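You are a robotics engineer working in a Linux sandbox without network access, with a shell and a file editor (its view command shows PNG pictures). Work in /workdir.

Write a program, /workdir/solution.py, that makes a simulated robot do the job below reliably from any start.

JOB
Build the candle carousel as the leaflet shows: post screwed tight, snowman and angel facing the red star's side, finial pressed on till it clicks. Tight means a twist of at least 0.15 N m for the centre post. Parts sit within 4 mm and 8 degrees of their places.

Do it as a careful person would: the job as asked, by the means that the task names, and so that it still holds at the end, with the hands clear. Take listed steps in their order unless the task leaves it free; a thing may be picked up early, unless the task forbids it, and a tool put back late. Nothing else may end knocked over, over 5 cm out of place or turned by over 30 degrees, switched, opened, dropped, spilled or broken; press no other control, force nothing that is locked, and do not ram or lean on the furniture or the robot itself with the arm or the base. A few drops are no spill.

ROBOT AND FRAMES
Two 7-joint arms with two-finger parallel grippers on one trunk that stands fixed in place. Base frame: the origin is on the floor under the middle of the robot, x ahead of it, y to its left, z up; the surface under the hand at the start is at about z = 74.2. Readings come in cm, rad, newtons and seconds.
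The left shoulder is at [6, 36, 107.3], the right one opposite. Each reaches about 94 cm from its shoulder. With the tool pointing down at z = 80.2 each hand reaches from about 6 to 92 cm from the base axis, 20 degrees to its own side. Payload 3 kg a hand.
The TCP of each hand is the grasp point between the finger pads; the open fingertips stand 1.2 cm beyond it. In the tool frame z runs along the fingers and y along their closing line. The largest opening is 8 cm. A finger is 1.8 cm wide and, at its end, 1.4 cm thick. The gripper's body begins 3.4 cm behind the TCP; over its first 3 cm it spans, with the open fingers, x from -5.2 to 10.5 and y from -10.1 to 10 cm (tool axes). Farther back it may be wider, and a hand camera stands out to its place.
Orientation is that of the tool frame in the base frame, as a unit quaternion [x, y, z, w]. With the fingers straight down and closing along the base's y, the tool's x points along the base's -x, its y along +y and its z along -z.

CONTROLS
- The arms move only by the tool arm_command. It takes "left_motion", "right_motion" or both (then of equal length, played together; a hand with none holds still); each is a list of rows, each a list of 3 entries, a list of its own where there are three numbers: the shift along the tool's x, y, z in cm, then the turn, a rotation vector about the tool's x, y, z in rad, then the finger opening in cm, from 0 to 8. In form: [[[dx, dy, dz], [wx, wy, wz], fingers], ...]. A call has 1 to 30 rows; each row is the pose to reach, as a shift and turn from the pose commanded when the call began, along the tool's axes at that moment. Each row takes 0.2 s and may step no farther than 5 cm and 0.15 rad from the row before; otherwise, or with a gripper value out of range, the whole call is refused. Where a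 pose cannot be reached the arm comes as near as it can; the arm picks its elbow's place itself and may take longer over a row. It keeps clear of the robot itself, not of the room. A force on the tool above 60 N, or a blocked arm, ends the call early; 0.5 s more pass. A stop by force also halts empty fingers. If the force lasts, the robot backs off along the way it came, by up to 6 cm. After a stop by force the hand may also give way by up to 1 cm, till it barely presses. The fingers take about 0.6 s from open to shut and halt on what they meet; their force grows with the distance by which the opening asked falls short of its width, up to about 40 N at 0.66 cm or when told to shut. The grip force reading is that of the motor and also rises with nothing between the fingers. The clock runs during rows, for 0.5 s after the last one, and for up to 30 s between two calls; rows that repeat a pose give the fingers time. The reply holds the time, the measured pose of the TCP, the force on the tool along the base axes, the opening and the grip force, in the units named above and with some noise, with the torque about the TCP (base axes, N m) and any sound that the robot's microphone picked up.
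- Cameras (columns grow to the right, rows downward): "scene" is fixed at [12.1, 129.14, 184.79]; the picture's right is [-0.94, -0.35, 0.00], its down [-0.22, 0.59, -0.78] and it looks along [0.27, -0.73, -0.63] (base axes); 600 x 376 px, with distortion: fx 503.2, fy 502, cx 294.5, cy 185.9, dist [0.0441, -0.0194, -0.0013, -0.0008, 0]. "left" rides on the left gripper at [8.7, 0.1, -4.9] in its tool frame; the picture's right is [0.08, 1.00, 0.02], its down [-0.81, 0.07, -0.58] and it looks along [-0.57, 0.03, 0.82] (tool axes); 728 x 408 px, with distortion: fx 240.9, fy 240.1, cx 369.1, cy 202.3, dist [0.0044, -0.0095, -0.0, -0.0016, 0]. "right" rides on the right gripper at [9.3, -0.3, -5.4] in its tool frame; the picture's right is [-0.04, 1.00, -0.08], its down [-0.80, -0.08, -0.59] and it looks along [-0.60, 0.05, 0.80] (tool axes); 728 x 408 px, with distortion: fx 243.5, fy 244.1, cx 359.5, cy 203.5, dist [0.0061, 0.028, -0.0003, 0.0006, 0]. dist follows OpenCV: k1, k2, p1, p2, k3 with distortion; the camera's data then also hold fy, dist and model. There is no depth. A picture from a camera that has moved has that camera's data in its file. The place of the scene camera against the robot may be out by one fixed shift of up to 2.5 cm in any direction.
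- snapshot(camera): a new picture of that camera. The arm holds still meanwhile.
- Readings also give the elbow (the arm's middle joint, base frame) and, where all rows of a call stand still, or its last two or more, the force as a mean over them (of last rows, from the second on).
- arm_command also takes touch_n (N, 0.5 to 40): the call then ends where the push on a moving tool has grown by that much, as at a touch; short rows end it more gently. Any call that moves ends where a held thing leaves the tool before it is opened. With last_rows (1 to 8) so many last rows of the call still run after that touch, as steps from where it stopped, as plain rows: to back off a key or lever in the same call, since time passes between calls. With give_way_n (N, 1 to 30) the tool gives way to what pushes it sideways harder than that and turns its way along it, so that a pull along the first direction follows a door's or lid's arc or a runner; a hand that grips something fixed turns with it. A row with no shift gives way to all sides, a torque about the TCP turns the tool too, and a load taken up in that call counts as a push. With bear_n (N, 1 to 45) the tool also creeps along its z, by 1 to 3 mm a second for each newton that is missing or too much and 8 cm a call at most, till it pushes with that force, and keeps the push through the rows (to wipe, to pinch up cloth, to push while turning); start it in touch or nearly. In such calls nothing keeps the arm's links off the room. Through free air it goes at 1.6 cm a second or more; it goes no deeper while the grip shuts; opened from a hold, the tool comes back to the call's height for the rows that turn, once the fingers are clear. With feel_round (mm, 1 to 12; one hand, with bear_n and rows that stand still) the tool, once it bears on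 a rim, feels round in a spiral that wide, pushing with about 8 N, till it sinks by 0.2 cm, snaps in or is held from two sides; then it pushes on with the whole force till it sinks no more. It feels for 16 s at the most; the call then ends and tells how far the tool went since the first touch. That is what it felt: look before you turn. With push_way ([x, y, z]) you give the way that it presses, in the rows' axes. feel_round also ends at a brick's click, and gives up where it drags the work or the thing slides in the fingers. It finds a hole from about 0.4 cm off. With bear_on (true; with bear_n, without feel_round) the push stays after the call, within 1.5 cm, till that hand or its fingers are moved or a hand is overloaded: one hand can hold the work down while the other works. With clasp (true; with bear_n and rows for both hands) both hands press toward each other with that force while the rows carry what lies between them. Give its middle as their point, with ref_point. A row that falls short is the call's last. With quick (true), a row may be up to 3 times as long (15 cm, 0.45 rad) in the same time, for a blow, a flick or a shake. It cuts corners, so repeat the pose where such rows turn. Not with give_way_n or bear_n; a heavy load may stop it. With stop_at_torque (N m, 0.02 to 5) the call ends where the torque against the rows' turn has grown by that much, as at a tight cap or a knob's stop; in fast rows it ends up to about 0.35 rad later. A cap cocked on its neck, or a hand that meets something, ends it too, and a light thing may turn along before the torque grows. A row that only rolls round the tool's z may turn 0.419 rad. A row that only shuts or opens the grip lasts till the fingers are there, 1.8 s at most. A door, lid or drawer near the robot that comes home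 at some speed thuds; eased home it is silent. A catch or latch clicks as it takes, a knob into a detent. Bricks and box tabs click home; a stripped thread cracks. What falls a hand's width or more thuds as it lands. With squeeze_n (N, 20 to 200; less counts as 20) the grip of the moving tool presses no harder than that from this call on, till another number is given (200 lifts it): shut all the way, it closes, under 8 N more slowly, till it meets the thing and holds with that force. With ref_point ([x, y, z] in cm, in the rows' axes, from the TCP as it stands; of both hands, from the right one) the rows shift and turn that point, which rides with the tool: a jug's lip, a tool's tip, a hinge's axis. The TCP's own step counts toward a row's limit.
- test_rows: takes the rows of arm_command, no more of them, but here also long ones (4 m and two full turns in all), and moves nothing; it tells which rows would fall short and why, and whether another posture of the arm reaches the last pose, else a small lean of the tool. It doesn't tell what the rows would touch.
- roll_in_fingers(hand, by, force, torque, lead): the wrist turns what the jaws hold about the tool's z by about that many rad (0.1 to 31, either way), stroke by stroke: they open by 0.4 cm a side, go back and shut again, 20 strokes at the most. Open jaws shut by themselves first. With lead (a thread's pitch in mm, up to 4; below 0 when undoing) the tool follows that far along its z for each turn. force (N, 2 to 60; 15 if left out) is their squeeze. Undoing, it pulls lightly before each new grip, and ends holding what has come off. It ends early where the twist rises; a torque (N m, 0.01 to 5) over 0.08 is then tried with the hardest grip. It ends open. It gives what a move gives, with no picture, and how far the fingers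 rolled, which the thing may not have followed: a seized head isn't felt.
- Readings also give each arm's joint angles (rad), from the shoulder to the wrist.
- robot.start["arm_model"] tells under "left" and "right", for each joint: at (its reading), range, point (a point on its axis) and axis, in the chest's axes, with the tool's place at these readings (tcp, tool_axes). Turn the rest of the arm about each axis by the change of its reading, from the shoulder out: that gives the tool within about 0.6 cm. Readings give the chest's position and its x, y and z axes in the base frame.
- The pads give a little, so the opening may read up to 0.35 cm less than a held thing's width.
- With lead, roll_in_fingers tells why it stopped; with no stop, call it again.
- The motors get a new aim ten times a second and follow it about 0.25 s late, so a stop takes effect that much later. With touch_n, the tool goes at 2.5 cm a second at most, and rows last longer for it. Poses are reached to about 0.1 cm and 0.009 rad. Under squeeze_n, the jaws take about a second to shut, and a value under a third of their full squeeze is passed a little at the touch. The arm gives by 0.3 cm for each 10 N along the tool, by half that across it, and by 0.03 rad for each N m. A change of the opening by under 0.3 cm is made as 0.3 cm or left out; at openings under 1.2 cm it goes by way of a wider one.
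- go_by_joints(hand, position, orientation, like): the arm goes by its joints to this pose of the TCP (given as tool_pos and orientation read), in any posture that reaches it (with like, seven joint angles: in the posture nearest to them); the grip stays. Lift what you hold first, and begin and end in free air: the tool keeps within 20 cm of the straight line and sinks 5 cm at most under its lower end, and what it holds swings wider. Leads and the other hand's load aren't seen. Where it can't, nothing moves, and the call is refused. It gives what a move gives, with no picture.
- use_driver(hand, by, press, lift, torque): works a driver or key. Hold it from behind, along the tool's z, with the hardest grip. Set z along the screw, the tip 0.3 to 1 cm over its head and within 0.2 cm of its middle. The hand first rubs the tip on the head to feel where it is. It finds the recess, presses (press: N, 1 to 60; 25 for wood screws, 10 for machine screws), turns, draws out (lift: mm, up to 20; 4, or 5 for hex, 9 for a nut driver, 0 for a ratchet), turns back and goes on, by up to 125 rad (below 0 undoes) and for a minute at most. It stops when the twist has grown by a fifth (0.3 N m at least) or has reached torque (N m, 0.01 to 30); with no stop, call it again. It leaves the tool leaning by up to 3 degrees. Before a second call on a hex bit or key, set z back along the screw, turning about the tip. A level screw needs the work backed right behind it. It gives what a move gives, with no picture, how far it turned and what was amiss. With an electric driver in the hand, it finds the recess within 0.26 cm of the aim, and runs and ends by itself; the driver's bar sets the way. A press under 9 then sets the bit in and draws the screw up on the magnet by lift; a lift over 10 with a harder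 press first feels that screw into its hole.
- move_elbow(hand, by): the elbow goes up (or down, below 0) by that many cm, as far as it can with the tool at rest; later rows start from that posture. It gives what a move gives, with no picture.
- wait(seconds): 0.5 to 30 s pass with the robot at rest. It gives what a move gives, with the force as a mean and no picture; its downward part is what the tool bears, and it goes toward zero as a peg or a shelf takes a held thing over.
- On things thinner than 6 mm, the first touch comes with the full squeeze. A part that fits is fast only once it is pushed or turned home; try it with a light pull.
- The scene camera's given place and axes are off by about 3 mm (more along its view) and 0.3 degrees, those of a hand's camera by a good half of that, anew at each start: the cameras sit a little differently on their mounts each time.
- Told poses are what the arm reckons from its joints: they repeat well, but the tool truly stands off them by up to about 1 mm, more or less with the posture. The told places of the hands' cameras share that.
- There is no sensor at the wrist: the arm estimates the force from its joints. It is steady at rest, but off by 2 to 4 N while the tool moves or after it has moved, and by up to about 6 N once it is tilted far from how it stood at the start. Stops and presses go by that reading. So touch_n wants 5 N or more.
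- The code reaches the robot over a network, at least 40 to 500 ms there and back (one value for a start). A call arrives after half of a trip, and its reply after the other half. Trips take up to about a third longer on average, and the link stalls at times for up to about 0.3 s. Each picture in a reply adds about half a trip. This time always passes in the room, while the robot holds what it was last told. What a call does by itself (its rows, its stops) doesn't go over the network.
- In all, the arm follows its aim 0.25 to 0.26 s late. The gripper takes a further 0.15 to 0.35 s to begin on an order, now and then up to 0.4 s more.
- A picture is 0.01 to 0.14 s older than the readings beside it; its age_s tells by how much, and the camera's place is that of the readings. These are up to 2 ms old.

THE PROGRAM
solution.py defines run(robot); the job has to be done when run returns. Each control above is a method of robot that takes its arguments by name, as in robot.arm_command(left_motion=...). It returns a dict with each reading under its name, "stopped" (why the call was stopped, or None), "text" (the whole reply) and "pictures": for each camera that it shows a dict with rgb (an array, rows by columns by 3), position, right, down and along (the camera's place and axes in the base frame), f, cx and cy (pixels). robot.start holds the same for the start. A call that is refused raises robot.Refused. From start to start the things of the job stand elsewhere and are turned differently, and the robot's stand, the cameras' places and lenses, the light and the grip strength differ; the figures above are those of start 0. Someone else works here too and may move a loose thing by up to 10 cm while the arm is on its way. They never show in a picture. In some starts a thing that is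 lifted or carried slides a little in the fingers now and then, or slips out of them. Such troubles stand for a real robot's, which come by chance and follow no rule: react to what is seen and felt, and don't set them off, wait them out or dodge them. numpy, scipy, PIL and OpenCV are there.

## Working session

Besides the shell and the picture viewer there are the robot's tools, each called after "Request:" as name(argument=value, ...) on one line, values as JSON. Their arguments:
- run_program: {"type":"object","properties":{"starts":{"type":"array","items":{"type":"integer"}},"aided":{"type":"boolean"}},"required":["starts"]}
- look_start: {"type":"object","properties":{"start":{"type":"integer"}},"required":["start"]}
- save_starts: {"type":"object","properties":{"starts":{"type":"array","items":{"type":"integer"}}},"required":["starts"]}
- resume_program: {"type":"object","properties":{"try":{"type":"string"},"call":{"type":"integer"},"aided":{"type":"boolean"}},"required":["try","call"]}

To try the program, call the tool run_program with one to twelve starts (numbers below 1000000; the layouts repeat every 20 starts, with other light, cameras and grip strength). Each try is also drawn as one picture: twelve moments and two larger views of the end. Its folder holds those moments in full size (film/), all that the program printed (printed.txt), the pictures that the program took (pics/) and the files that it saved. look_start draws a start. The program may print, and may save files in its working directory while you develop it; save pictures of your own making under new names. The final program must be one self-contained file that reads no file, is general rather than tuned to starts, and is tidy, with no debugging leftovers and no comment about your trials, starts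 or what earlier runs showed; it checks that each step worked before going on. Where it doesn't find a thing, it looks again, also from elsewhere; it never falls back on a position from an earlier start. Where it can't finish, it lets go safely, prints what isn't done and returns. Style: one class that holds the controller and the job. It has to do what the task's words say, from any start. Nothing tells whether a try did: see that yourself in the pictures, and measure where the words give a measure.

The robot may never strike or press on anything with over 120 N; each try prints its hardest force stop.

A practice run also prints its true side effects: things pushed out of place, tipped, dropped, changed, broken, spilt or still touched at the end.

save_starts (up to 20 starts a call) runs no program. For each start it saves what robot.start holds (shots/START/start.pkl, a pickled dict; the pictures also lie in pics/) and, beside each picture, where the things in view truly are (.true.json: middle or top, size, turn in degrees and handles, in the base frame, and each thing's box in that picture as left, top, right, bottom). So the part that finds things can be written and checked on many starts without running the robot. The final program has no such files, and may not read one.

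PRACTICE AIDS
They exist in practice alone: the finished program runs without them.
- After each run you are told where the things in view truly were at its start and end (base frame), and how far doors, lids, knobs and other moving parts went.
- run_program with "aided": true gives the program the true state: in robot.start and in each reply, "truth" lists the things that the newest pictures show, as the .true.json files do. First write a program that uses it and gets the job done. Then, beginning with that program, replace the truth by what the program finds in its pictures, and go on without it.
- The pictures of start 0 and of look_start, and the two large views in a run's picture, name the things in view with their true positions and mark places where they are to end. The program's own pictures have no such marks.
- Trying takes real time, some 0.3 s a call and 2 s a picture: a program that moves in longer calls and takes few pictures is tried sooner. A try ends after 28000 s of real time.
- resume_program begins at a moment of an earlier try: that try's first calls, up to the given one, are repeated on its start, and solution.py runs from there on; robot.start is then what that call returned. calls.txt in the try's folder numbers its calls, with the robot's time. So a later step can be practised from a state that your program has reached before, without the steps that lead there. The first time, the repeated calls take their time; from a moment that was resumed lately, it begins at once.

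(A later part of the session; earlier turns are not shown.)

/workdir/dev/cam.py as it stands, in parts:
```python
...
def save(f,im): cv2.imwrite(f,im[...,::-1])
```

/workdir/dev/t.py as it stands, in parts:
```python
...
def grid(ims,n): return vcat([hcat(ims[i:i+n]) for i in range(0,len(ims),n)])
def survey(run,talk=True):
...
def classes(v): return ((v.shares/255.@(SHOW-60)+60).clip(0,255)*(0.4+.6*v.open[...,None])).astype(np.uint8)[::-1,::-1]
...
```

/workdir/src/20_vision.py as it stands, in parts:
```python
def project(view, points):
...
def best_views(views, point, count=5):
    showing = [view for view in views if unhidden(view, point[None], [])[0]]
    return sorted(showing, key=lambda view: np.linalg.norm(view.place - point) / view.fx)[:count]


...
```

```bash
cd /workdir && sed -n 380,770p src/30_builder.py
```

```text
            self.holds[hand, thing.kind] = holds_of(thing.kind, thing.scale, self.lens[hand])
        return self.holds[hand, thing.kind]

    def ratings(self, hand, thing, without, least=0.0):
        """How well each hold of a thing in this pose clears the room and suits the arm; minus infinity where it doesn't."""
        holds, arm, balls = self.holds_for(hand, thing), self.arms[hand], self.obstacles(hand, without)
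        places, rots = holds.places @ thing.rot.T + thing.foot, thing.rot @ holds.rots
        room, clear = np.where(rots[..., 2, 2] < 0.05, 0.35, -1), np.full(rots.shape[:2], 0.5)
        for back, up in ((0, 0), (5.5, 0), (3, 12)):
            ok = room > 0.08
            if ok.any():
                angles, spare = postures(arm, places.mean(0)[ok] - back * rots[ok][:, :, 2] + up * UP, rots[ok])
                room[ok] = np.minimum(room[ok], spare)
                clear[ok] = np.minimum(clear[ok], 0.3 * (link_gaps(arm, angles, balls, self.ground) - 1))
        clear = np.where((room > 0.08) & (clear > 0) & np.isfinite(holds.merit), clear, -9)
        rots = np.broadcast_to(rots, (*clear.shape, 3, 3))
        for back, up in ((0, 0), (2.5, 0), (5.5, 0), (0, 2.5), (0, 5.5), (5.5, 6), (0, 11), (5.5, 13)):
            for chunk in np.array_split(np.argwhere(clear > least), 8):
                k = tuple(chunk.T)
                if len(chunk):
                    fingers, body = hand_gaps(places[k] - back * rots[k][:, :, 2] + up * UP, rots[k], holds.opening[k],
                                              self.lens[hand], balls, self.ground)
                    clear[k] = np.minimum(clear[k], np.minimum(fingers - 0.05, 0.5 * (body - 0.3)))
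        return np.where(clear > least, 3 * clear + 2 * room + holds.merit / 2, -np.inf)

    def plan(self, thing, hand, start, end):
        """The best hold that suits both ratings, or None; a round part may turn about its axis on the way."""
        turns = range(1 if thing.faced else len(SPINS))
        total = np.array([start + np.roll(end, -k, 2) for k in turns])
        if not np.isfinite(total.max()):
            return None
        k, *index = np.unravel_index(total.argmax(), total.shape)
        holds, index = self.holds_for(hand, thing), tuple(index)
        return SimpleNamespace(hand=hand, place=holds.places[index], rot=holds.rots[index[1:]], width=holds.width[index],
                               opening=holds.opening[index], spin=SPINS[k], score=total.max(), index=index)

    def best_plan(self, thing, starts, ends):
        plans = [self.plan(thing, hand, starts[hand], ends[hand]) for hand in SIDE]
        return max(filter(None, plans), key=lambda plan: plan.score + 0.5 * (plan.hand == self.active), default=None)

    def both_ratings(self, thing, without, least=0.0):
        return {hand: self.ratings(hand, thing, without, least) for hand in SIDE}

    # Handling

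    def grasp(self, thing, plan):
        """Takes hold of a thing, after a last look that it is still there."""
        hand, place, rot = plan.hand, thing.rot @ plan.place + thing.foot, thing.rot @ plan.rot
        log(self, "grasp", thing.kind, hand, "way", plan.index[0], "lean", round(np.degrees(LEANS[plan.index[1]])), "score", round(plan.score, 2))  # DEV
        self.fingers(hand, plan.opening)
        self.travel(hand, place - 5.5 * rot[:, 2], rot)
        view, balls = self.look(hand), screens(self.things(thing))
        seen = rated(fit(thing, [view], balls, np.eye(7)[:2] * 0.3), [view], balls)
        log_fit(self, f"pregrasp d{apart(seen, thing):.2f}", seen, [view])  # DEV
        if len(outline(thing, view, balls)[0]) > 30 and (seen.match < 0.2 or apart(seen, thing) > 0.45):
            raise RuntimeError(f"the {thing.kind} has moved")
        if self.glide(hand, place - 0.8 * rot[:, 2], rot, touch=7):
            self.glide(hand, place, rot, 0.25, 6)
        if np.linalg.norm(self.pose(hand)[0] - place) > 0.5:
            self.back_off(hand)
            raise RuntimeError(f"the fingers were stopped short of the {thing.kind}")
        self.fingers(hand, 0)
        log(self, "width", self.opening(hand), round(plan.width, 2), "off", self.pose(hand)[0] - place)  # DEV
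        if not max(0.2, plan.width - 0.6) < self.opening(hand) < plan.width + 0.4:
            self.fingers(hand, plan.opening)
            self.back_off(hand)
            raise RuntimeError(f"the fingers didn't close on the {thing.kind} as planned")
        place, rot = self.pose(hand)
        self.held = moved(thing, -place @ rot, rot.T)
        self.held = moved(self.held, 0, swing(self.held.rot[:, 2], self.held.rot[:, 2] * (1, 0, 1)))
        self.held.foot[1] = 0
        self.forget(thing)

    def back_off(self, hand):
        place, rot = self.pose(hand)
        self.glide(hand, place - 5.5 * rot[:, 2], touch=15)

    def let_go(self, opening):
        thing, self.held = self.carried(), None
        self.release_to_room(thing)
        self.fingers(self.active, opening)
        self.back_off(self.active)

    def seen_in_hand(self, view, guess):
        """The held part in the tool frame as a view shows it; it can slide along the pads and swivel between them."""
        place, rot = self.pose(self.active)
        freedom = np.zeros((3, 7))
        freedom[:2, :3], freedom[2, 3:6] = 0.4 * rot.T[::2], 0.1 * rot[:, 1]
        guess = moved(guess, place, rot)
        freedom[2, :3] = np.cross(freedom[2, 3:6], middle_of(guess) - place)
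        seen = fit(guess, [view], [], freedom, (0.4, 0.3, 0.3, 0.2, 0.15, 0.1, 0.07, 0.05, 0.05))
        log_fit(self, "believed", rated(guess, [view], []), [view])  # DEV
        log_fit(self, "inhand", rated(seen, [view], []), [view])  # DEV
        return moved(seen, -place @ rot, rot.T)

    def lift(self, thing, plan):
        self.grasp(thing, plan)
        self.seen_in_hand(self.look(plan.hand), self.held)  # DEV
        if thing.kind == "base":
            self.base = None
        if not self.glide(plan.hand, self.pose(plan.hand)[0] + (2 if thing.kind == "base" else 3.2) * UP, touch=20):
            raise RuntimeError(f"the {thing.kind} doesn't come free")

    def tool_for(self, goal, height):
        """The tool's pose that holds the part this high above a goal."""
        rot = goal.rot @ self.held.rot.T
        return goal.foot + height * UP - rot @ self.held.foot, rot

    def lower(self, goal, rim=0.0):
        """Lowers the held part towards a goal till it touches; returns how far above the goal that is."""
        for height, step, touch in ((rim + 0.9, 0.4, 7), (rim + 0.45, 0.15, 6), (-0.8, 0.15, 5.5)):
            if not self.glide(self.active, *self.tool_for(goal, height), step, touch):
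                break
        log(self, "lowered", self.carried().foot - goal.foot, self.state[self.active + "_contact_force"], bool(self.state["stopped"]))  # DEV
        log_fit(self, "touch", self.carried(), [])  # DEV
        return self.carried().foot[2] - goal.foot[2]

    def carry(self, thing, goal, plan):
        """Moves a thing to a pose on the bare table."""
        self.lift(thing, plan)
        goal = thing_at(goal.kind, goal.foot, goal.rot @ plan.spin, goal.scale)
        self.travel(plan.hand, *self.tool_for(goal, 2))
        self.lower(goal)
        self.let_go(plan.opening)

    def rests(self, part):
        """Poses in which a part can wait on a free spot: those standing, and those lying."""
        side = 1 if part.foot[1] > self.base.foot[1] else -1
        spot = self.free_spot((self.home[0] - 19, 26 * side), 9 if part.kind in ("post", "fan") else 4, part)
        yaws, roll = spun(np.radians(np.arange(0, 360, 45))), levelled(part).rot.T @ part.rot
        standing = yaws[::2 if part.faced else 8]
        lying = yaws @ turn([0, LYING[part.kind], 0]) @ roll if part.kind in LYING and not stands(part) else []
        return [[resting(part.kind, spot, rot, part.scale, part.faced) for rot in rots] for rots in (standing, lying)]

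    def put_aside(self, part, starts, ends=None):
        """Moves a part to a free spot, posed so that a hold rated in ends will do next; tells whether that can be done."""
        upright = None
        for rests in self.rests(part):
            options = []
            for rest in rests:
                there = self.both_ratings(rest, part)
                upright, first = upright or there, self.best_plan(part, starts, there)
                second, roundabout = self.best_plan(part, there, ends or there), self.best_plan(part, there, upright)
                if first and (second or roundabout):
                    options.append((first.score + (second.score if second else roundabout.score - 9), rest, first))
            if options:
                self.carry(part, *max(options, key=lambda option: option[0])[1:])
                return True
        return False

    def make_room(self, thing, reach):
        """Moves the nearest loose part within reach of a thing out of the way; tells whether there was one to move."""
        bulk = bulk_of(thing)
        gaps = [((ball_gaps(bulk[:, :3], balls_of(other)) - bulk[:, 3]).min(), other) for other in self.loose if other is not thing]
        for gap, other in sorted(gaps, key=lambda pair: pair[0]):
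            if gap < reach and self.inspect(other) and self.put_aside(other, self.both_ratings(other, other)):
                return True
        return False

    def recover(self):
        """After a mishap: sets down what is held, and frees the hand."""
        try:
            if self.held:
                part = self.carried()
                if part.kind != "base" and self.glide(self.active, self.pose(self.active)[0] + 5 * UP):
                    side = SIDE[self.active]
                    spot = self.free_spot((self.home[0] - 19, 24 * side), 9 if part.kind == "fan" else 4, None)
                    part = resting(part.kind, spot, part.rot, part.scale, part.faced)
                    self.travel(self.active, *self.tool_for(part, 3))
        except RuntimeError as trouble:
            print(f"While setting a part down: {trouble}.")
        if self.held:
            self.glide(self.active, self.pose(self.active)[0] - 25 * UP, touch=6)
            self.let_go(self.opening(self.active) + 1.2)

    # The job

    def fetch_base(self):
        """Stands the base where both hands can reach round it, its star towards the robot."""
        for _ in range(3):
            if not self.make_room(self.base, 0.8):
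                break
        self.inspect_base()
        goal = thing_at("base", self.free_spot((46, 0), 12 * self.base.scale, self.base), spun(-0.7), self.base.scale)
        starts, ends = (self.from_above(self.both_ratings(base, self.base)) for base in (self.base, goal))
        plan = self.best_plan(self.base, starts, ends)
        if plan:
            self.carry(self.base, goal, plan)
            self.inspect_base()

    @staticmethod
    def from_above(ratings):
        """Only the holds straight along the part's axis."""
        straight = np.resize(PAD_SPOTS[:, 0] == 0, len(ratings["left"]))[:, None, None] & (LEANS == 0)[:, None]
        return {hand: np.where(straight, table, -np.inf) for hand, table in ratings.items()}

    def mount(self, step):
        """Gets a step's part onto its seat, and sees it there."""
        kind, fastened = step[0], step[0] not in ("post", "finial")
        for attempt in range(7):
            part = self.locate(self.seat(step))
            seat = self.seat(step)
            off = part.foot - seat.foot
            started = np.linalg.norm(off[:2]) < 0.6 and -0.6 < off[2] < SINKS[kind] * part.scale - 0.25 and part.rot[2, 2] > 0.99
            askew = abs(wrapped(heading(part.rot[:, 0]) - heading(seat.rot[:, 0]))) * part.faced
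            log(self, "mount", kind, off, started, round(np.degrees(askew), 1))  # DEV
            if started and fastened and off[2] < 0.45 and askew < np.radians(3.5 + 0.5 * attempt):
                self.forget(part)
                self.done.append(step)
                return
            starts, ends = self.both_ratings(part, part), self.both_ratings(seat, part)
            if kind == "post":
                ends = self.from_above(ends)
            if started and askew < 0.3:
                part.rot, part.faced = part.rot if part.faced else seat.rot, True
                starts = self.both_ratings(part, part)
            plan = self.best_plan(part, starts, ends)
            if not plan or plan.score < 2 and not started and self.room_round(part) < 8:
                if self.put_aside(part, starts, ends) or not plan and self.make_room(part, 6):
                    continue
            if not plan:
                starts = self.both_ratings(part, part, -0.5)
                plan = self.best_plan(part, starts, ends)
                if not plan and self.put_aside(part, starts, ends):
                    continue
            if not plan:
                raise RuntimeError(f"there is no way to take the {kind}")
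            if started and askew < 0.3:
                self.grasp(part, plan)
                self.sink(thing_at(kind, (*self.carried().foot[:2], seat.foot[2]), seat.rot, seat.scale), 0)
            else:
                self.lift(part, plan)
                self.insert(step, plan)
            self.fasten(step, plan)
            fastened = True
        raise RuntimeError(f"the {kind} doesn't sit right")

    def insert(self, step, plan):
        """Brings the held part over its seat, checks both in a picture, and sets it in."""
        for _ in range(3):
            goal, rim = self.seat(step), SINKS[step[0]] * self.base.scale
            goal.rot = goal.rot @ plan.spin
            self.travel(plan.hand, *self.tool_for(goal, rim + 2.2))
            view = self.look(plan.hand)
            self.seen_in_hand(view, self.held)
            balls = screens(self.things() + [self.carried()])
            if len(outline(self.base, view, balls)[0]) < 120 or self.track_base([view], balls):
                goal.foot = self.seat(step).foot
                self.clicked = False
                return self.find_thread(goal, rim) if step[0] == "post" else self.sink(goal, rim)
        raise RuntimeError("the base is not where it was")

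    def sink(self, goal, rim):
        """Lowers the held part into its seat, feeling round for it where it lands on the rim."""
        height = self.lower(goal, rim if rim else -0.6)
        for width in (4, 7):
            if height > 0.6:
                self.press(self.active, 8, feel_round=width)
                height = self.carried().foot[2] - goal.foot[2]
                log(self, "felt", self.carried().foot - goal.foot, self.state["stopped"])  # DEV
                log_fit(self, "felt", self.carried(), [])  # DEV
            if height > 0.6:
                height = self.lower(goal, height)
        if abs(height) > 0.6:
            raise RuntimeError(f"the {goal.kind} doesn't go into its seat")

    def find_thread(self, goal, rim):
        """Taps the post on the stud, first beside the thread and then round it, till it drops in."""
        def tap(offset):
            return self.lower(moved(goal, offset, np.eye(3)), rim)

        top = max(tap(offset) for offset in 0.45 * rays(2))
        for offset in np.r_[[(0, 0, 0)], 0.15 * rays(6), 0.28 * rays(12), 0.42 * rays(16)]:
            if top - 0.8 < tap(offset) < top - 0.22:
                return
        raise RuntimeError("the post doesn't find its thread")

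    def fasten(self, step, plan):
        """Screws down the post, presses the finial till it clicks, and lets go of any part."""
        hand = plan.hand
        if step[0] == "finial":
            for force in (18, 30, 45, 45):
                if not self.clicked:
                    self.press(hand, force)
        if step[0] == "post":
            post, self.held = self.carried(), None
            self.release_to_room(post)
            self.command("roll_in_fingers", hand=hand, by=26, force=20, lead=1.5)
            self.fingers(hand, plan.opening)
            self.back_off(hand)
            post.foot[2] = self.seat(step).foot[2]
            return self.tighten(step)
        self.let_go(plan.opening)
        if step[0] == "finial" and not self.clicked:
            raise RuntimeError("the finial didn't click")

    def tighten(self, step):
        """Turns the post by its bulb, pressing the base to the table, till the wrist has felt enough twist."""
        for push in (0.3, 0.4, 0.55, 0.7):
            post = self.locate(self.seat(step))
            if apart(post, self.seat(step)) > 0.5:
                break
            tables = self.both_ratings(post, post)
            for table in tables.values():
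                table[:] = np.min([np.roll(table, k, 2) for k in range(3)], 0)
                table[np.arange(len(table)) != len(PAD_SPOTS)] = -np.inf
            plan = self.best_plan(post, tables, tables)
            if not plan:
                break
            self.grasp(post, plan)
            hand, twists = plan.hand, []
            place, rot = self.pose(hand)
            self.glide(hand, place - push * UP, rot, 0.2, None)
            for _ in range(3):
                place, rot = self.pose(hand)
                self.glide(hand, place, spun(-0.16) @ rot, 0.2, None)
                twists.append(self.state[hand + "_wrist_torque"][2])
                log(self, "turned", self.state[hand + "_contact_force"], self.state[hand + "_wrist_torque"], yaws(self))  # DEV
            self.release_to_room(self.carried())
            self.held = None
            self.fingers(hand, plan.opening)
            twist = twists[-1] - self.state[hand + "_wrist_torque"][2]
            log(self, "twist", twist, self.state[hand + "_contact_force"], self.state[hand + "_wrist_torque"])  # DEV
            self.back_off(hand)
            if twist >= LEAST_TWIST:
                return
        raise RuntimeError("the post is not tight")

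    def review(self):
        """Looks the carousel over; a part that has left its seat is to be mounted again."""
        views = next(itertools.islice(self.close_views(self.base), 2, None))
        if not self.track_base(views, screens(self.things())):
            raise RuntimeError("the base is not where it was")
        for step in list(self.done):
            self.done.remove(step)
            part, balls = self.seat(step), screens(self.things())
            seen = rated(fit(part, views, balls, freedom_of(part, 0.3, 0.001)), views, balls)
            log_fit(self, "review", seen, views)  # DEV
            if step[0] in ("post", "fan", "finial") or seen.match >= LEAST_MATCH and apart(seen, part) < 0.45:
                self.done.append(step)
            else:
                self.loose.append(part)

    def persist(self, action, *arguments):
        """Does something, recovering from mishaps and trying again a few times."""
        for attempt in range(6):
            try:
                if attempt:
                    self.recover()
                    self.inspect_base()
                return action(*arguments)
            except RuntimeError as trouble:
                print(f"Trouble: {trouble}.")
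                log(self, "TROUBLE", trouble)  # DEV
        raise RuntimeError("it failed too often")

    def build(self):
        try:
            self.survey()
            self.persist(self.fetch_base)
            for step in STEPS:
                log_stage(self)  # DEV
                if step[0] == "fan":
                    self.persist(self.review)
                for due in STEPS[:STEPS.index(step) + 1]:
                    if due not in self.done:
                        self.persist(self.mount, due)
        except RuntimeError as trouble:
            print(f"Giving up: {trouble}.")
        for tidy in (self.recover, lambda: self.active and self.park(self.active)):
            try:
                tidy()
            except RuntimeError as trouble:
                print(f"While clearing the hands: {trouble}.")
        left = [step[0] for step in STEPS if step not in self.done]
        print("Not done: " + ", ".join(left) + "." if left else "The carousel is built.")


def run(robot):
    return dev_run(robot)  # DEV
    CarouselBuilder(robot).build()
```

```bash
cd /workdir && cat dev/build.py dev/hooks.py dev/t.py dev/labels.py dev/tsurvey.py dev/tclose.py dev/mont.py
```

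```text
import sys,glob
text=''.join(open(f).read() for f in sorted(glob.glob('/workdir/src/*.py')))
if 'final' in sys.argv:
    text=''.join(l for l in text.splitlines(True) if not l.rstrip().endswith('# DEV'))
    while '\n\n\n\n' in text: text=text.replace('\n\n\n\n','\n\n\n')
else:
    text+=open('/workdir/dev/hooks.py').read()
    for a in sys.argv[1:]: text+=open(a).read()
open('/workdir/solution.py','w').write(text)
compile(text,'solution.py','exec'); print(len(text.splitlines()),'lines')


import pickle, time, traceback
np.set_printoptions(precision=2, suppress=True, linewidth=220)
DEV = SimpleNamespace(file=None, n=0, truth=[], calls=0, t0=time.time())


def log(bot, *words):
    if DEV.file is None:
        DEV.file = open("log.txt", "w")
    print("%4d %5.0f" % (DEV.calls, bot.state["t"]), *words, file=DEV.file, flush=True)


def log_call(bot, control, arguments):
    DEV.calls += 1
    DEV.truth = bot.state.get("truth", [])
    s = bot.state
    extra = [l[:150] for l in s["text"].split("\n") if not l.startswith(("left_", "right_", "chest", "t:", "left j", "right j", "stops so far")) and "as much as was asked" not in l]
    if extra:
        log(bot, "   .", control, *extra)


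def true_of(kind, near):
    ts = [t for t in DEV.truth if t["name"].split()[-1].replace("wheel", "fan") == kind]
    return min(ts, key=lambda t: np.linalg.norm(t["centre"] - near), default=None)


def yaws(bot):
    return [t["yaw"] for t in (true_of("post", np.zeros(3)), true_of("base", np.zeros(3))) if t]


def world(bot):
    return {k: v for k, v in vars(bot).items() if k not in ("robot", "state", "holds", "relief", "bare", "arms")}


def log_view(bot, view, reply):
    DEV.calls += 1
    DEV.truth = reply.get("truth", [])
    view.n = DEV.calls
    p = dict(reply["pictures"][view.hand]); p.pop("rgb")
    with open("views.pkl", "ab") as f:
        pickle.dump(dict(n=view.n, hand=view.hand, picture=p, pose=bot.pose(view.hand), opening=bot.opening(view.hand), truth=DEV.truth, world=world(bot)), f)


def log_fit(bot, tag, thing, views):
    if thing is None:
        return log(bot, tag, "None")
    t = true_of(thing.kind, middle_of(thing))
    tilt = np.degrees(np.arccos(thing.rot[2, 2].clip(-1, 1)))
    yaw = np.degrees(heading(thing.rot[:, 0]))
    text = "%s %s %s t%.0f" % (tag, thing.kind, middle_of(thing), tilt) + (" y%.1f" % yaw if thing.faced else "")
    text += "".join(" %s%.2f" % (k[0], getattr(thing, k)) for k in ("match", "paint", "certainty") if hasattr(thing, k))
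    if t:
        text += " | err %s t%d" % (middle_of(thing) - t["centre"], t["tilt"])
        if thing.faced and t["tilt"] < 20:
            text += " dy%.1f" % np.degrees(wrapped(np.radians(yaw - t["yaw"])))
    log(bot, "  ", text)


def log_stage(bot):
    with open("stage_%d.pkl" % DEV.calls, "wb") as f:
        pickle.dump({k: v for k, v in vars(bot).items() if k not in ("robot", "state", "holds")}, f)
    log(bot, "STAGE", len(bot.done), "real %.0f cpu %.0f" % (time.time() - DEV.t0, time.process_time()))


def dev_run(robot):
    DEV.file, DEV.calls, DEV.t0 = None, 0, time.time()
    bot = CarouselBuilder(robot)
    try:
        bot.build()
    except Exception:
        print(traceback.format_exc()[-900:])
    log_stage(bot)
import sys,pickle,glob,time
sys.path.insert(0,'/workdir/dev')
for f in sorted(glob.glob('/workdir/src/*.py')): exec(compile(open(f).read(),f,'exec'))
from cam import hcat,vcat,save
np.set_printoptions(precision=3, suppress=True, linewidth=200)
NOB=np.zeros((0,4))
def overlay(view,th,size=300,balls=NOB,pad=1.25):
    pts,ac,_=outline(th,view,balls)
    if len(pts)<3: return np.zeros((size,size,3),np.uint8)
    uv=project(view,pts); c=(uv.min(0)+uv.max(0))/2; w=max((uv.max(0)-uv.min(0)).max()*pad,10); k=size/w
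    M=np.array([[-k,0,size/2+k*c[0]],[0,-k,size/2+k*c[1]]])
    im=cv2.warpAffine((255*(view.rgb/255.)**.7).astype(np.uint8),M,(size,size),flags=cv2.INTER_CUBIC)
    for q in uv@M[:,:2].T+M[:,2]: cv2.circle(im,(int(round(q[0])),int(round(q[1]))),1,(0,255,255),-1)
    return im
def grid(ims,n): return vcat([hcat(ims[i:i+n]) for i in range(0,len(ims),n)])
def survey(run,talk=True):
    S=pickle.load(open(f'/workdir/runs/{run}/shots.pkl','rb')); V=[]; T={}
    for s in S:
        h,p=list(s['pictures'].items())[0]; st=s['state']
        V.append(new_view(p,h,np.array(st[h+'_tool_pos']),Rotation.from_quat(st[h+'_orientation']).as_matrix(),st[h+'_gripper_width']))
        for t in s['truth']:
            k=t['name'].split()[-1].replace('wheel','fan'); k=t['name'] if k=='board' else k
            T[(k,tuple(np.round(t['centre'][:2])) if k=='candle' else 0)]=t
    t=T['base',0]
    th=thing_at('base',[*t['centre'][:2],t['foot_top_z'][0]],spun(np.radians(t['yaw'])),t['size'][0]/20.1)
    tp=lattice(np.arange(38,80,3),np.arange(-45,56,3),[th.foot[2]]).reshape(-1,3)
    for v in V: classify(v,PALETTE,tp)
    th=fit(th,V,[],np.diag([1,1,1,0,0,.1,.05]))
    for h in SIDE:
        pal=learnt_palette([v for v in V if v.hand==h],th)
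        for v in V:
            if v.hand==h: classify(v,pal,tp)
    th,E=calibrate(th,V)
    for v in V: remount(v,E[v.hand])
    if talk: print(run,th.foot-[*t['centre'][:2],t['foot_top_z'][0]],round(th.scale*20/t['size'][0],3),*[e*[1,1,1,57,57,57] for e in E.values()])
    return V,th,T
SHOW=np.array([(255,0,0),(0,200,0),(0,80,255),(255,255,255),(0,0,0),(255,230,0),(170,110,50),(90,110,120)])
def classes(v): return ((v.shares/255.@(SHOW-60)+60).clip(0,255)*(0.4+.6*v.open[...,None])).astype(np.uint8)[::-1,::-1]
exec(open('/workdir/dev/hooks.py').read())
from PIL import Image
def log(bot,*w): print(*w)
def records(run):
    d=glob.glob(f'/workdir/runs/{run}*')[0]; R=[]
    with open(d+'/views.pkl','rb') as f:
        try:
            while 1: R.append(pickle.load(f))
        except EOFError: pass
    P=sorted((p for p in glob.glob(d+'/pics/*.png') if '/000_' not in p),key=lambda p:int(p.split('/')[-1].split('_')[0]))
    for r,p in zip(R,P[len(P)-len(R):] if len(P)>len(R) else P): r['file']=p
    return {r['n']:r for r in R}
def bot_of(r):
    b=CarouselBuilder.__new__(CarouselBuilder); vars(b).update(pickle.loads(pickle.dumps(r['world']))); b.bare=np.ones(CELLS.shape[:2],bool); b.holds={}
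    b.relief=np.full(CELLS.shape[:2],b.table)
    st=sorted(glob.glob(r['file'].split('/pics')[0]+'/stage_*.pkl'))
    if len(b.palettes['left'])>3: b.palettes={h:p[[7,6,8]]*[1,1.04,1.05] for h,p in b.palettes.items()}
    if st:
        s=pickle.load(open(st[0],'rb')); b.bare,b.relief,b.arms=s['bare'],s['relief'],s['arms']
    return b
def view_of(r,b=None):
    b=b or bot_of(r)
    v=new_view(dict(r['picture'],rgb=np.array(Image.open(r['file']).convert('RGB'))),r['hand'],*r['pose'],r['opening'])
    remount(v,b.mounting[r['hand']]); b.colour(v); v.n=r['n']; return v
exec(open('/workdir/dev/t.py').read())
def true_things(truth,scale):
    out=[]
    for t in truth:
        k=t['name'].split()[-1].replace('wheel','fan')
        if k in MODELS and t['tilt']<3: out.append(thing_at(k,[*t['centre'][:2],t['foot_top_z'][0]],spun(np.radians(t['yaw'])),scale,True))
    return out
def samples(v,things,truth,table):
    raw=cv2.GaussianBlur(v.rgb.astype(np.float32),(0,0),1.0); out=[]
    def add(name,p,balls):
        p=p[unhidden(v,p,balls+[0,0,0,.4])&(np.linalg.norm(p-v.place,axis=1)<v.fx/5.5)]
        if len(p): out.extend((name,c,v.level) for c in pick_up(raw,project(v,p[np.random.permutation(len(p))[:40]])))
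    for th in things:
        balls=screens([o for o in things if o is not th]); m=MODELS[th.kind]
        rows=m.skin if th.kind!='base' else m.marks
        eye=(v.place-th.foot)@th.rot/th.scale
        rows=rows[((unit(eye-rows[:,:3])*rows[:,3:6]).sum(1)>.4)&exposed(m,rows[:,:3],eye)]
        if th.kind=='angel': rows=rows[(rows[:,1]<0)&(rows[:,2]<4)]
        if th.kind in('candle','post'): rows=rows[rows[:,2]>2.5]
        for c in np.unique(rows[:,6]): add(th.kind+' '+COLOURS[int(c)],on(th,rows[rows[:,6]==c,:3]),balls)
        if th.kind=='base': add('deck',on(th,np.r_[rays(20)*2.6,rays(4)*9.2]+DECK*UP),all_balls(things))
    for t in truth:
        if 'board' in t['name']:
            add('board',np.r_[t['centre'][:2],table+.9]+np.random.uniform(-1,1,(60,3))*[7,3,0]+[0,2.5 if 'candle' in t['name'] else 0,0],all_balls(things))
    b=[t for t in things if t.kind=='base']
    add('table',np.random.uniform([38,-40,table],[47,40,table],(80,3)),np.vstack([NOB]+[bulk_of(t) for t in things]))
    return out
if __name__=='__main__':
    D={}
    for st in (20,22,25,28,33,37):
        V,b,T=survey(f'011_start{st}',False); th=true_things(T.values(),b.scale)
        for v in V: D.setdefault((st,v.hand),[]).extend(samples(v,th,T.values(),b.foot[2]))
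    R=records('017')
    for n,r in R.items():
        if n>40:
            v=view_of(r); D.setdefault((15,v.hand),[]).extend(samples(v,true_things(r['truth'],1.03),r['truth'],73.8))
    pickle.dump(D,open('/tmp/labels.pkl','wb'))
exec(open('/workdir/dev/t.py').read())
for st in (20,22,25,28,33,37):
    V,b,T=survey(f'011_start{st}',False)
    known=[b]; o='%d base m%.2f p%.2f'%(st,rated(b,V,[]).match,b.paint)
    for k in KEYS:
        F=find_parts(k,4 if k=='candle' else 1,V,known,b.scale,b.foot[2]); known+=F
        o+=('\n    ' if k in('snowman','fan') else ' ')+k
        for f in F:
            t=min((t for (n,_),t in T.items() if n==k),key=lambda t:np.linalg.norm(t['centre']-middle_of(f)))
            o+=' [e%.2f t%d/%d m%.2f p%.2f]'%(np.linalg.norm(t['centre']-middle_of(f)),np.degrees(np.arccos(f.rot[2,2].clip(-1,1))),t['tilt'],f.match,f.paint)
        o+=' x%.2f'%max([0]+[f.match for f in DEBUG if f and all(apart(f,g)>2 for g in F)])
    print(o)
exec(open('/workdir/dev/labels.py').read().split("if __name__")[0])
import re
for run in sys.argv[1:]:
  R=records(run); ns=sorted(R)
  for l in open(glob.glob(f'/workdir/runs/{run}*')[0]+'/log.txt'):
    m=re.match(r' *(\d+) +\d+ +(inspect3|pregrasp d\S+|believed) (\w+)',l)
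    if not m: continue
    n=int(m[1]); r=R[n]; b=bot_of(r); k=m[3]; sc=(b.base or b.held).scale
    V=[view_of(R[i],b) for i in ns[ns.index(n)-(2 if m[2]=='inspect3' else 0):ns.index(n)+1]]
    TT=true_things(r['truth'],sc); t=[t for t in TT if t.kind==k]
    if not t: continue
    t=min(t,key=lambda t:np.linalg.norm(t.foot-r['pose'][0])); O=[o for o in TT if o is not t]; balls=screens(O); t.faced=k=='base'
    f=rated(fit(t,V,balls,freedom_of(t,.2,.001)),V,balls); o='%d %s %s m%.2f p%.2f e%.2f'%(n,m[2][:8],k,f.match,f.paint,apart(f,t))
    if m[2]=='inspect3':
        F=find_parts(k,1,V,O,sc,b.table,t.foot[:2,None]+(-15,15))
        o+=' | search '+''.join('m%.2f e%.2f'%(f.match,apart(f,t)) for f in F)+' x%.2f'%max([0]+[f.match for f in DEBUG if f and apart(f,t)>2])
    for bb in TT:
        if bb.kind=='base' and k!='base':
            balls=screens(TT); f=rated(fit(bb,V,balls,np.diag([.5,.5,0,0,0,.05,0])),V,balls); g=rated(fit(moved(bb,[2,1.5,0],np.eye(3)),V,balls,np.diag([.5,.5,0,0,0,.05,0])),V,balls)
            o+=' | base n%d d%.0f m%.2f p%.2f e%.2f off: m%.2f e%.1f'%(len(outline(bb,V[-1],balls)[0]),np.linalg.norm(bb.foot-V[-1].place),f.match,f.paint,apart(f,bb),g.match,apart(g,bb))
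    print(o)
import sys, numpy as np
from PIL import Image, ImageDraw
def mont(files,out,cols=2,rot=True,scale=1.0,crop=None):
    ims=[]
    for f in files:
        im=Image.open(f).convert('RGB')
        if crop: im=im.crop(crop)
        if rot: im=im.rotate(180)
        im=im.resize((int(im.width*scale),int(im.height*scale)),Image.LANCZOS)
        ImageDraw.Draw(im).text((3,3),f.split('/')[-1],fill=(255,255,0)); ims.append(im)
    w=max(i.width for i in ims);h=max(i.height for i in ims);rows=(len(ims)+cols-1)//cols
    M=Image.new('RGB',(w*cols,h*rows))
    for k,i in enumerate(ims): M.paste(i,(k%cols*w,k//cols*h))
    M.save(out)
if __name__=='__main__':
    mont(sys.argv[4:],sys.argv[1],int(sys.argv[2]),scale=float(sys.argv[3]))
```

```bash
cd /workdir && time python dev/tsurvey.py; ls runs/017_start15 runs/017_start15/film; ls runs/*.png pics | head -30
```

```text
20 base m0.52 p0.80 post [e0.13 t0/0 m0.65 p0.62] x0.11 tree [e0.08 t0/0 m0.58 p0.72] x0.29 angel x0.39
    snowman [e0.12 t0/0 m0.51 p0.28] x0.22 candle [e0.13 t0/0 m0.72 p0.56] [e0.07 t0/0 m0.66 p0.57] [e0.10 t0/0 m0.65 p0.60] [e0.02 t0/0 m0.65 p0.57] x0.24
    fan [e0.18 t0/0 m0.48 p0.66] x0.22 finial x0.51
22 base m0.56 p0.79 post [e0.08 t0/0 m0.56 p0.47] x0.13 tree [e0.09 t0/0 m0.55 p0.71] x0.24 angel [e0.65 t87/68 m0.45 p0.42] x0.31
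    snowman x0.17 candle [e0.15 t0/0 m0.69 p0.57] [e0.09 t0/0 m0.65 p0.49] [e0.25 t0/0 m0.64 p0.50] [e0.14 t0/0 m0.63 p0.51] x0.31
    fan [e0.16 t0/0 m0.49 p0.59] x0.24 finial x0.56
25 base m0.57 p0.85 post [e0.08 t0/0 m0.62 p0.52] x0.16 tree [e0.07 t0/0 m0.59 p0.71] x0.22 angel [e0.16 t0/0 m0.66 p0.32] x0.34
    snowman x0.14 candle [e0.07 t0/0 m0.74 p0.71] [e0.08 t0/0 m0.73 p0.77] [e0.09 t0/0 m0.68 p0.79] [e0.61 t0/0 m0.65 p0.72] x0.24
    fan x0.39 finial x0.51
28 base m0.57 p0.85 post [e0.23 t0/0 m0.64 p0.61] x0.20 tree [e0.07 t0/0 m0.59 p0.74] x0.27 angel [e0.10 t0/0 m0.47 p0.21] x0.19
    snowman [e0.13 t0/0 m0.58 p0.32] x0.20 candle [e0.02 t0/0 m0.76 p0.76] [e0.08 t0/0 m0.74 p0.71] [e0.77 t0/0 m0.69 p0.75] [e0.15 t0/0 m0.66 p0.71] x0.38
    fan [e1.30 t0/0 m0.40 p0.76] x0.32 finial [e0.10 t77/85 m0.49 p0.45] x0.51
33 base m0.56 p0.86 post [e0.03 t0/0 m0.71 p0.65] x0.12 tree [e0.16 t0/0 m0.55 p0.64] x0.31 angel [e0.23 t0/0 m0.67 p0.40] x0.19
    snowman [e0.24 t0/0 m0.56 p0.25] x0.16 candle [e0.28 t0/0 m0.75 p0.73] [e0.19 t0/0 m0.74 p0.75] [e0.28 t0/0 m0.73 p0.79] [e0.27 t0/0 m0.72 p0.73] x0.24
    fan [e0.16 t0/0 m0.53 p0.74] x0.27 finial [e0.06 t84/85 m0.47 p0.39] x0.50
37 base m0.55 p0.81 post [e0.20 t0/0 m0.59 p0.52] x0.16 tree [e0.13 t97/99 m0.59 p0.72] x0.22 angel [e0.12 t0/0 m0.67 p0.40] x0.24
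    snowman [e0.05 t0/0 m0.56 p0.34] x0.27 candle [e0.12 t0/0 m0.74 p0.62] [e0.13 t0/0 m0.74 p0.61] [e0.10 t0/0 m0.72 p0.60] [e0.11 t0/0 m0.66 p0.60] x0.28
    fan [e0.49 t0/0 m0.43 p0.89] x0.26 finial [e0.18 t120/125 m0.60 p0.67] x0.51
runs/017_start15:
calls.txt
film
film.png
log.txt
pics
printed.txt
solution.py
stage_227.pkl
stage_425.pkl
stage_61.pkl
stage_768.pkl
views.pkl

runs/017_start15/film:
00_0s.png
01_37s.png
02_89s.png
03_127s.png
04_244s.png
05_379s.png
06_589s.png
07_902s.png
08_1060s.png
09_1242s.png
10_1533s.png
11_1725s.png
pics:
real	0m48.354s
user	0m48.022s
sys	0m0.436s
ls: cannot access 'runs/*.png': No such file or directory
```

View /workdir/start0/pics/000_scene.png

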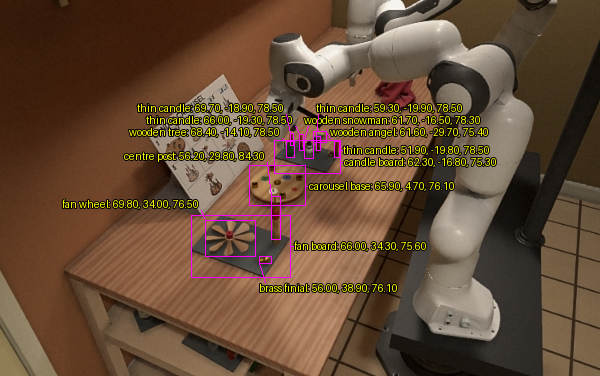

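```bash
cd /workdir && cat > /tmp/a.py <<'E'
exec(open('/workdir/dev/t.py').read())
ims=[]
for st,k in ((20,'finial'),(22,'finial'),(25,'finial'),(33,'finial'),(22,'snowman'),(25,'snowman')):
    V,b,T=survey(f'011_start{st}',False)
    c=np.array(T[k,0]['centre'])
    for v in best_views(V,c)[:4]:
        uv=project(v,c[None])[0].astype(int); w=int(4.5*v.fx/np.linalg.norm(v.place-c)*(1.3 if k=='snowman' else .8))
        def crop(im):
            im=np.pad(im,((w,w),(w,w),(0,0)))[uv[1]:uv[1]+2*w,uv[0]:uv[0]+2*w][::-1,::-1]
            return cv2.resize(im,(150,150),interpolation=cv2.INTER_NEAREST)
        ims+=[crop((255*(v.rgb/255.)**.7).astype(np.uint8)),crop(classes(v)[::-1,::-1])]
    print(st,k,[round(v.fx) for v in V[::5]], V[0].rgb.shape)
save(grid(ims,8),'/tmp/a.png')
E
python /tmp/a.py; grep -n "def save" -A3 dev/cam.py
```

```text
20 finial [225, 164] (408, 728, 3)
22 finial [191, 170] (408, 728, 3)
25 finial [239, 195] (408, 728, 3)
33 finial [204, 187] (408, 728, 3)
22 snowman [191, 170] (408, 728, 3)
25 snowman [239, 195] (408, 728, 3)
28:def save(f,im): cv2.imwrite(f,im[...,::-1])Traceback (most recent call last):
  File "/tmp/a.py", line 13, in <module>
    save(grid(ims,8),'/tmp/a.png')
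    ~~~~^^^^^^^^^^^^^^^^^^^^^^^^^^
  File "/workdir/dev/cam.py", line 28, in save
    def save(f,im): cv2.imwrite(f,im[...,::-1])
                                  ~~^^^^^^^^^^
TypeError: string indices must be integers, not 'tuple'
```

View /tmp/a.png

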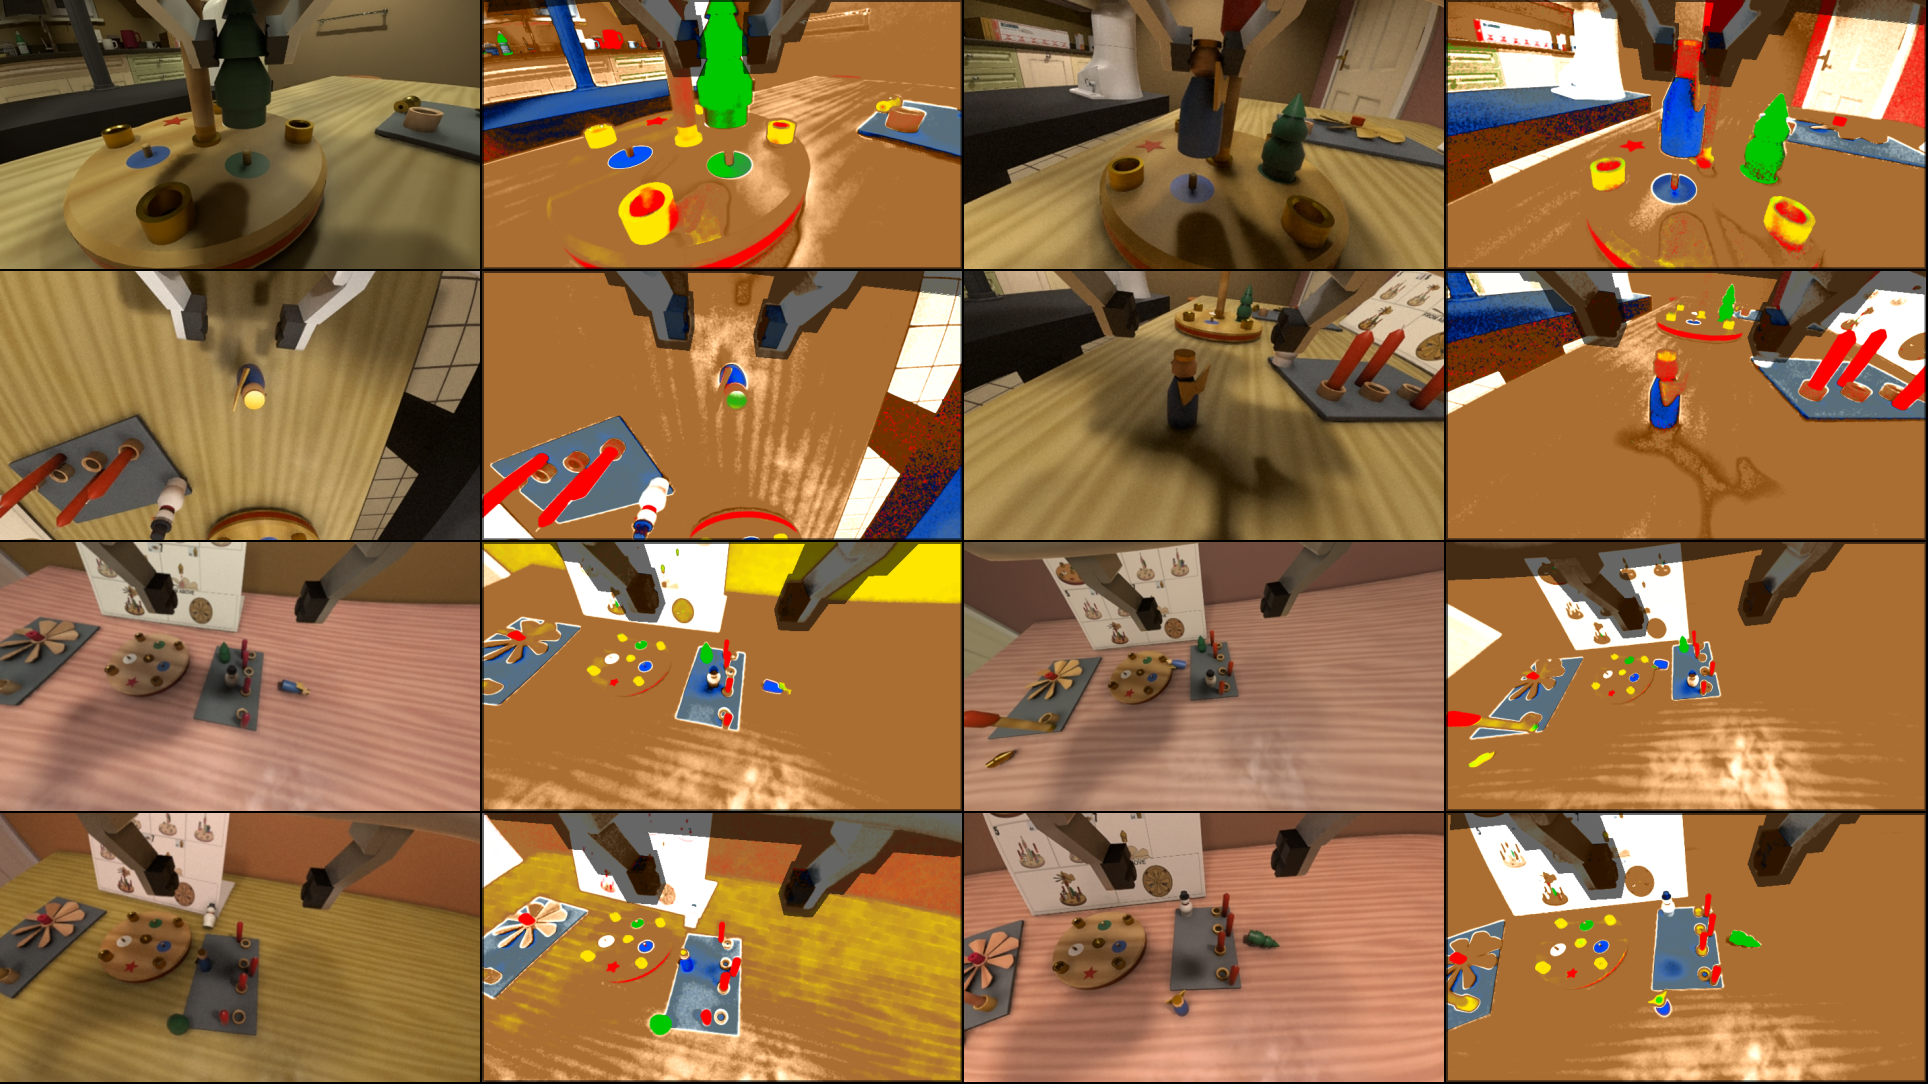

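```bash
cd /workdir && sed -i "s|save(grid(ims,8),'/tmp/a.png')|save('/tmp/a.png',grid(ims,8))|" /tmp/a.py && python /tmp/a.py >/dev/null
```

```text
(no output)
```

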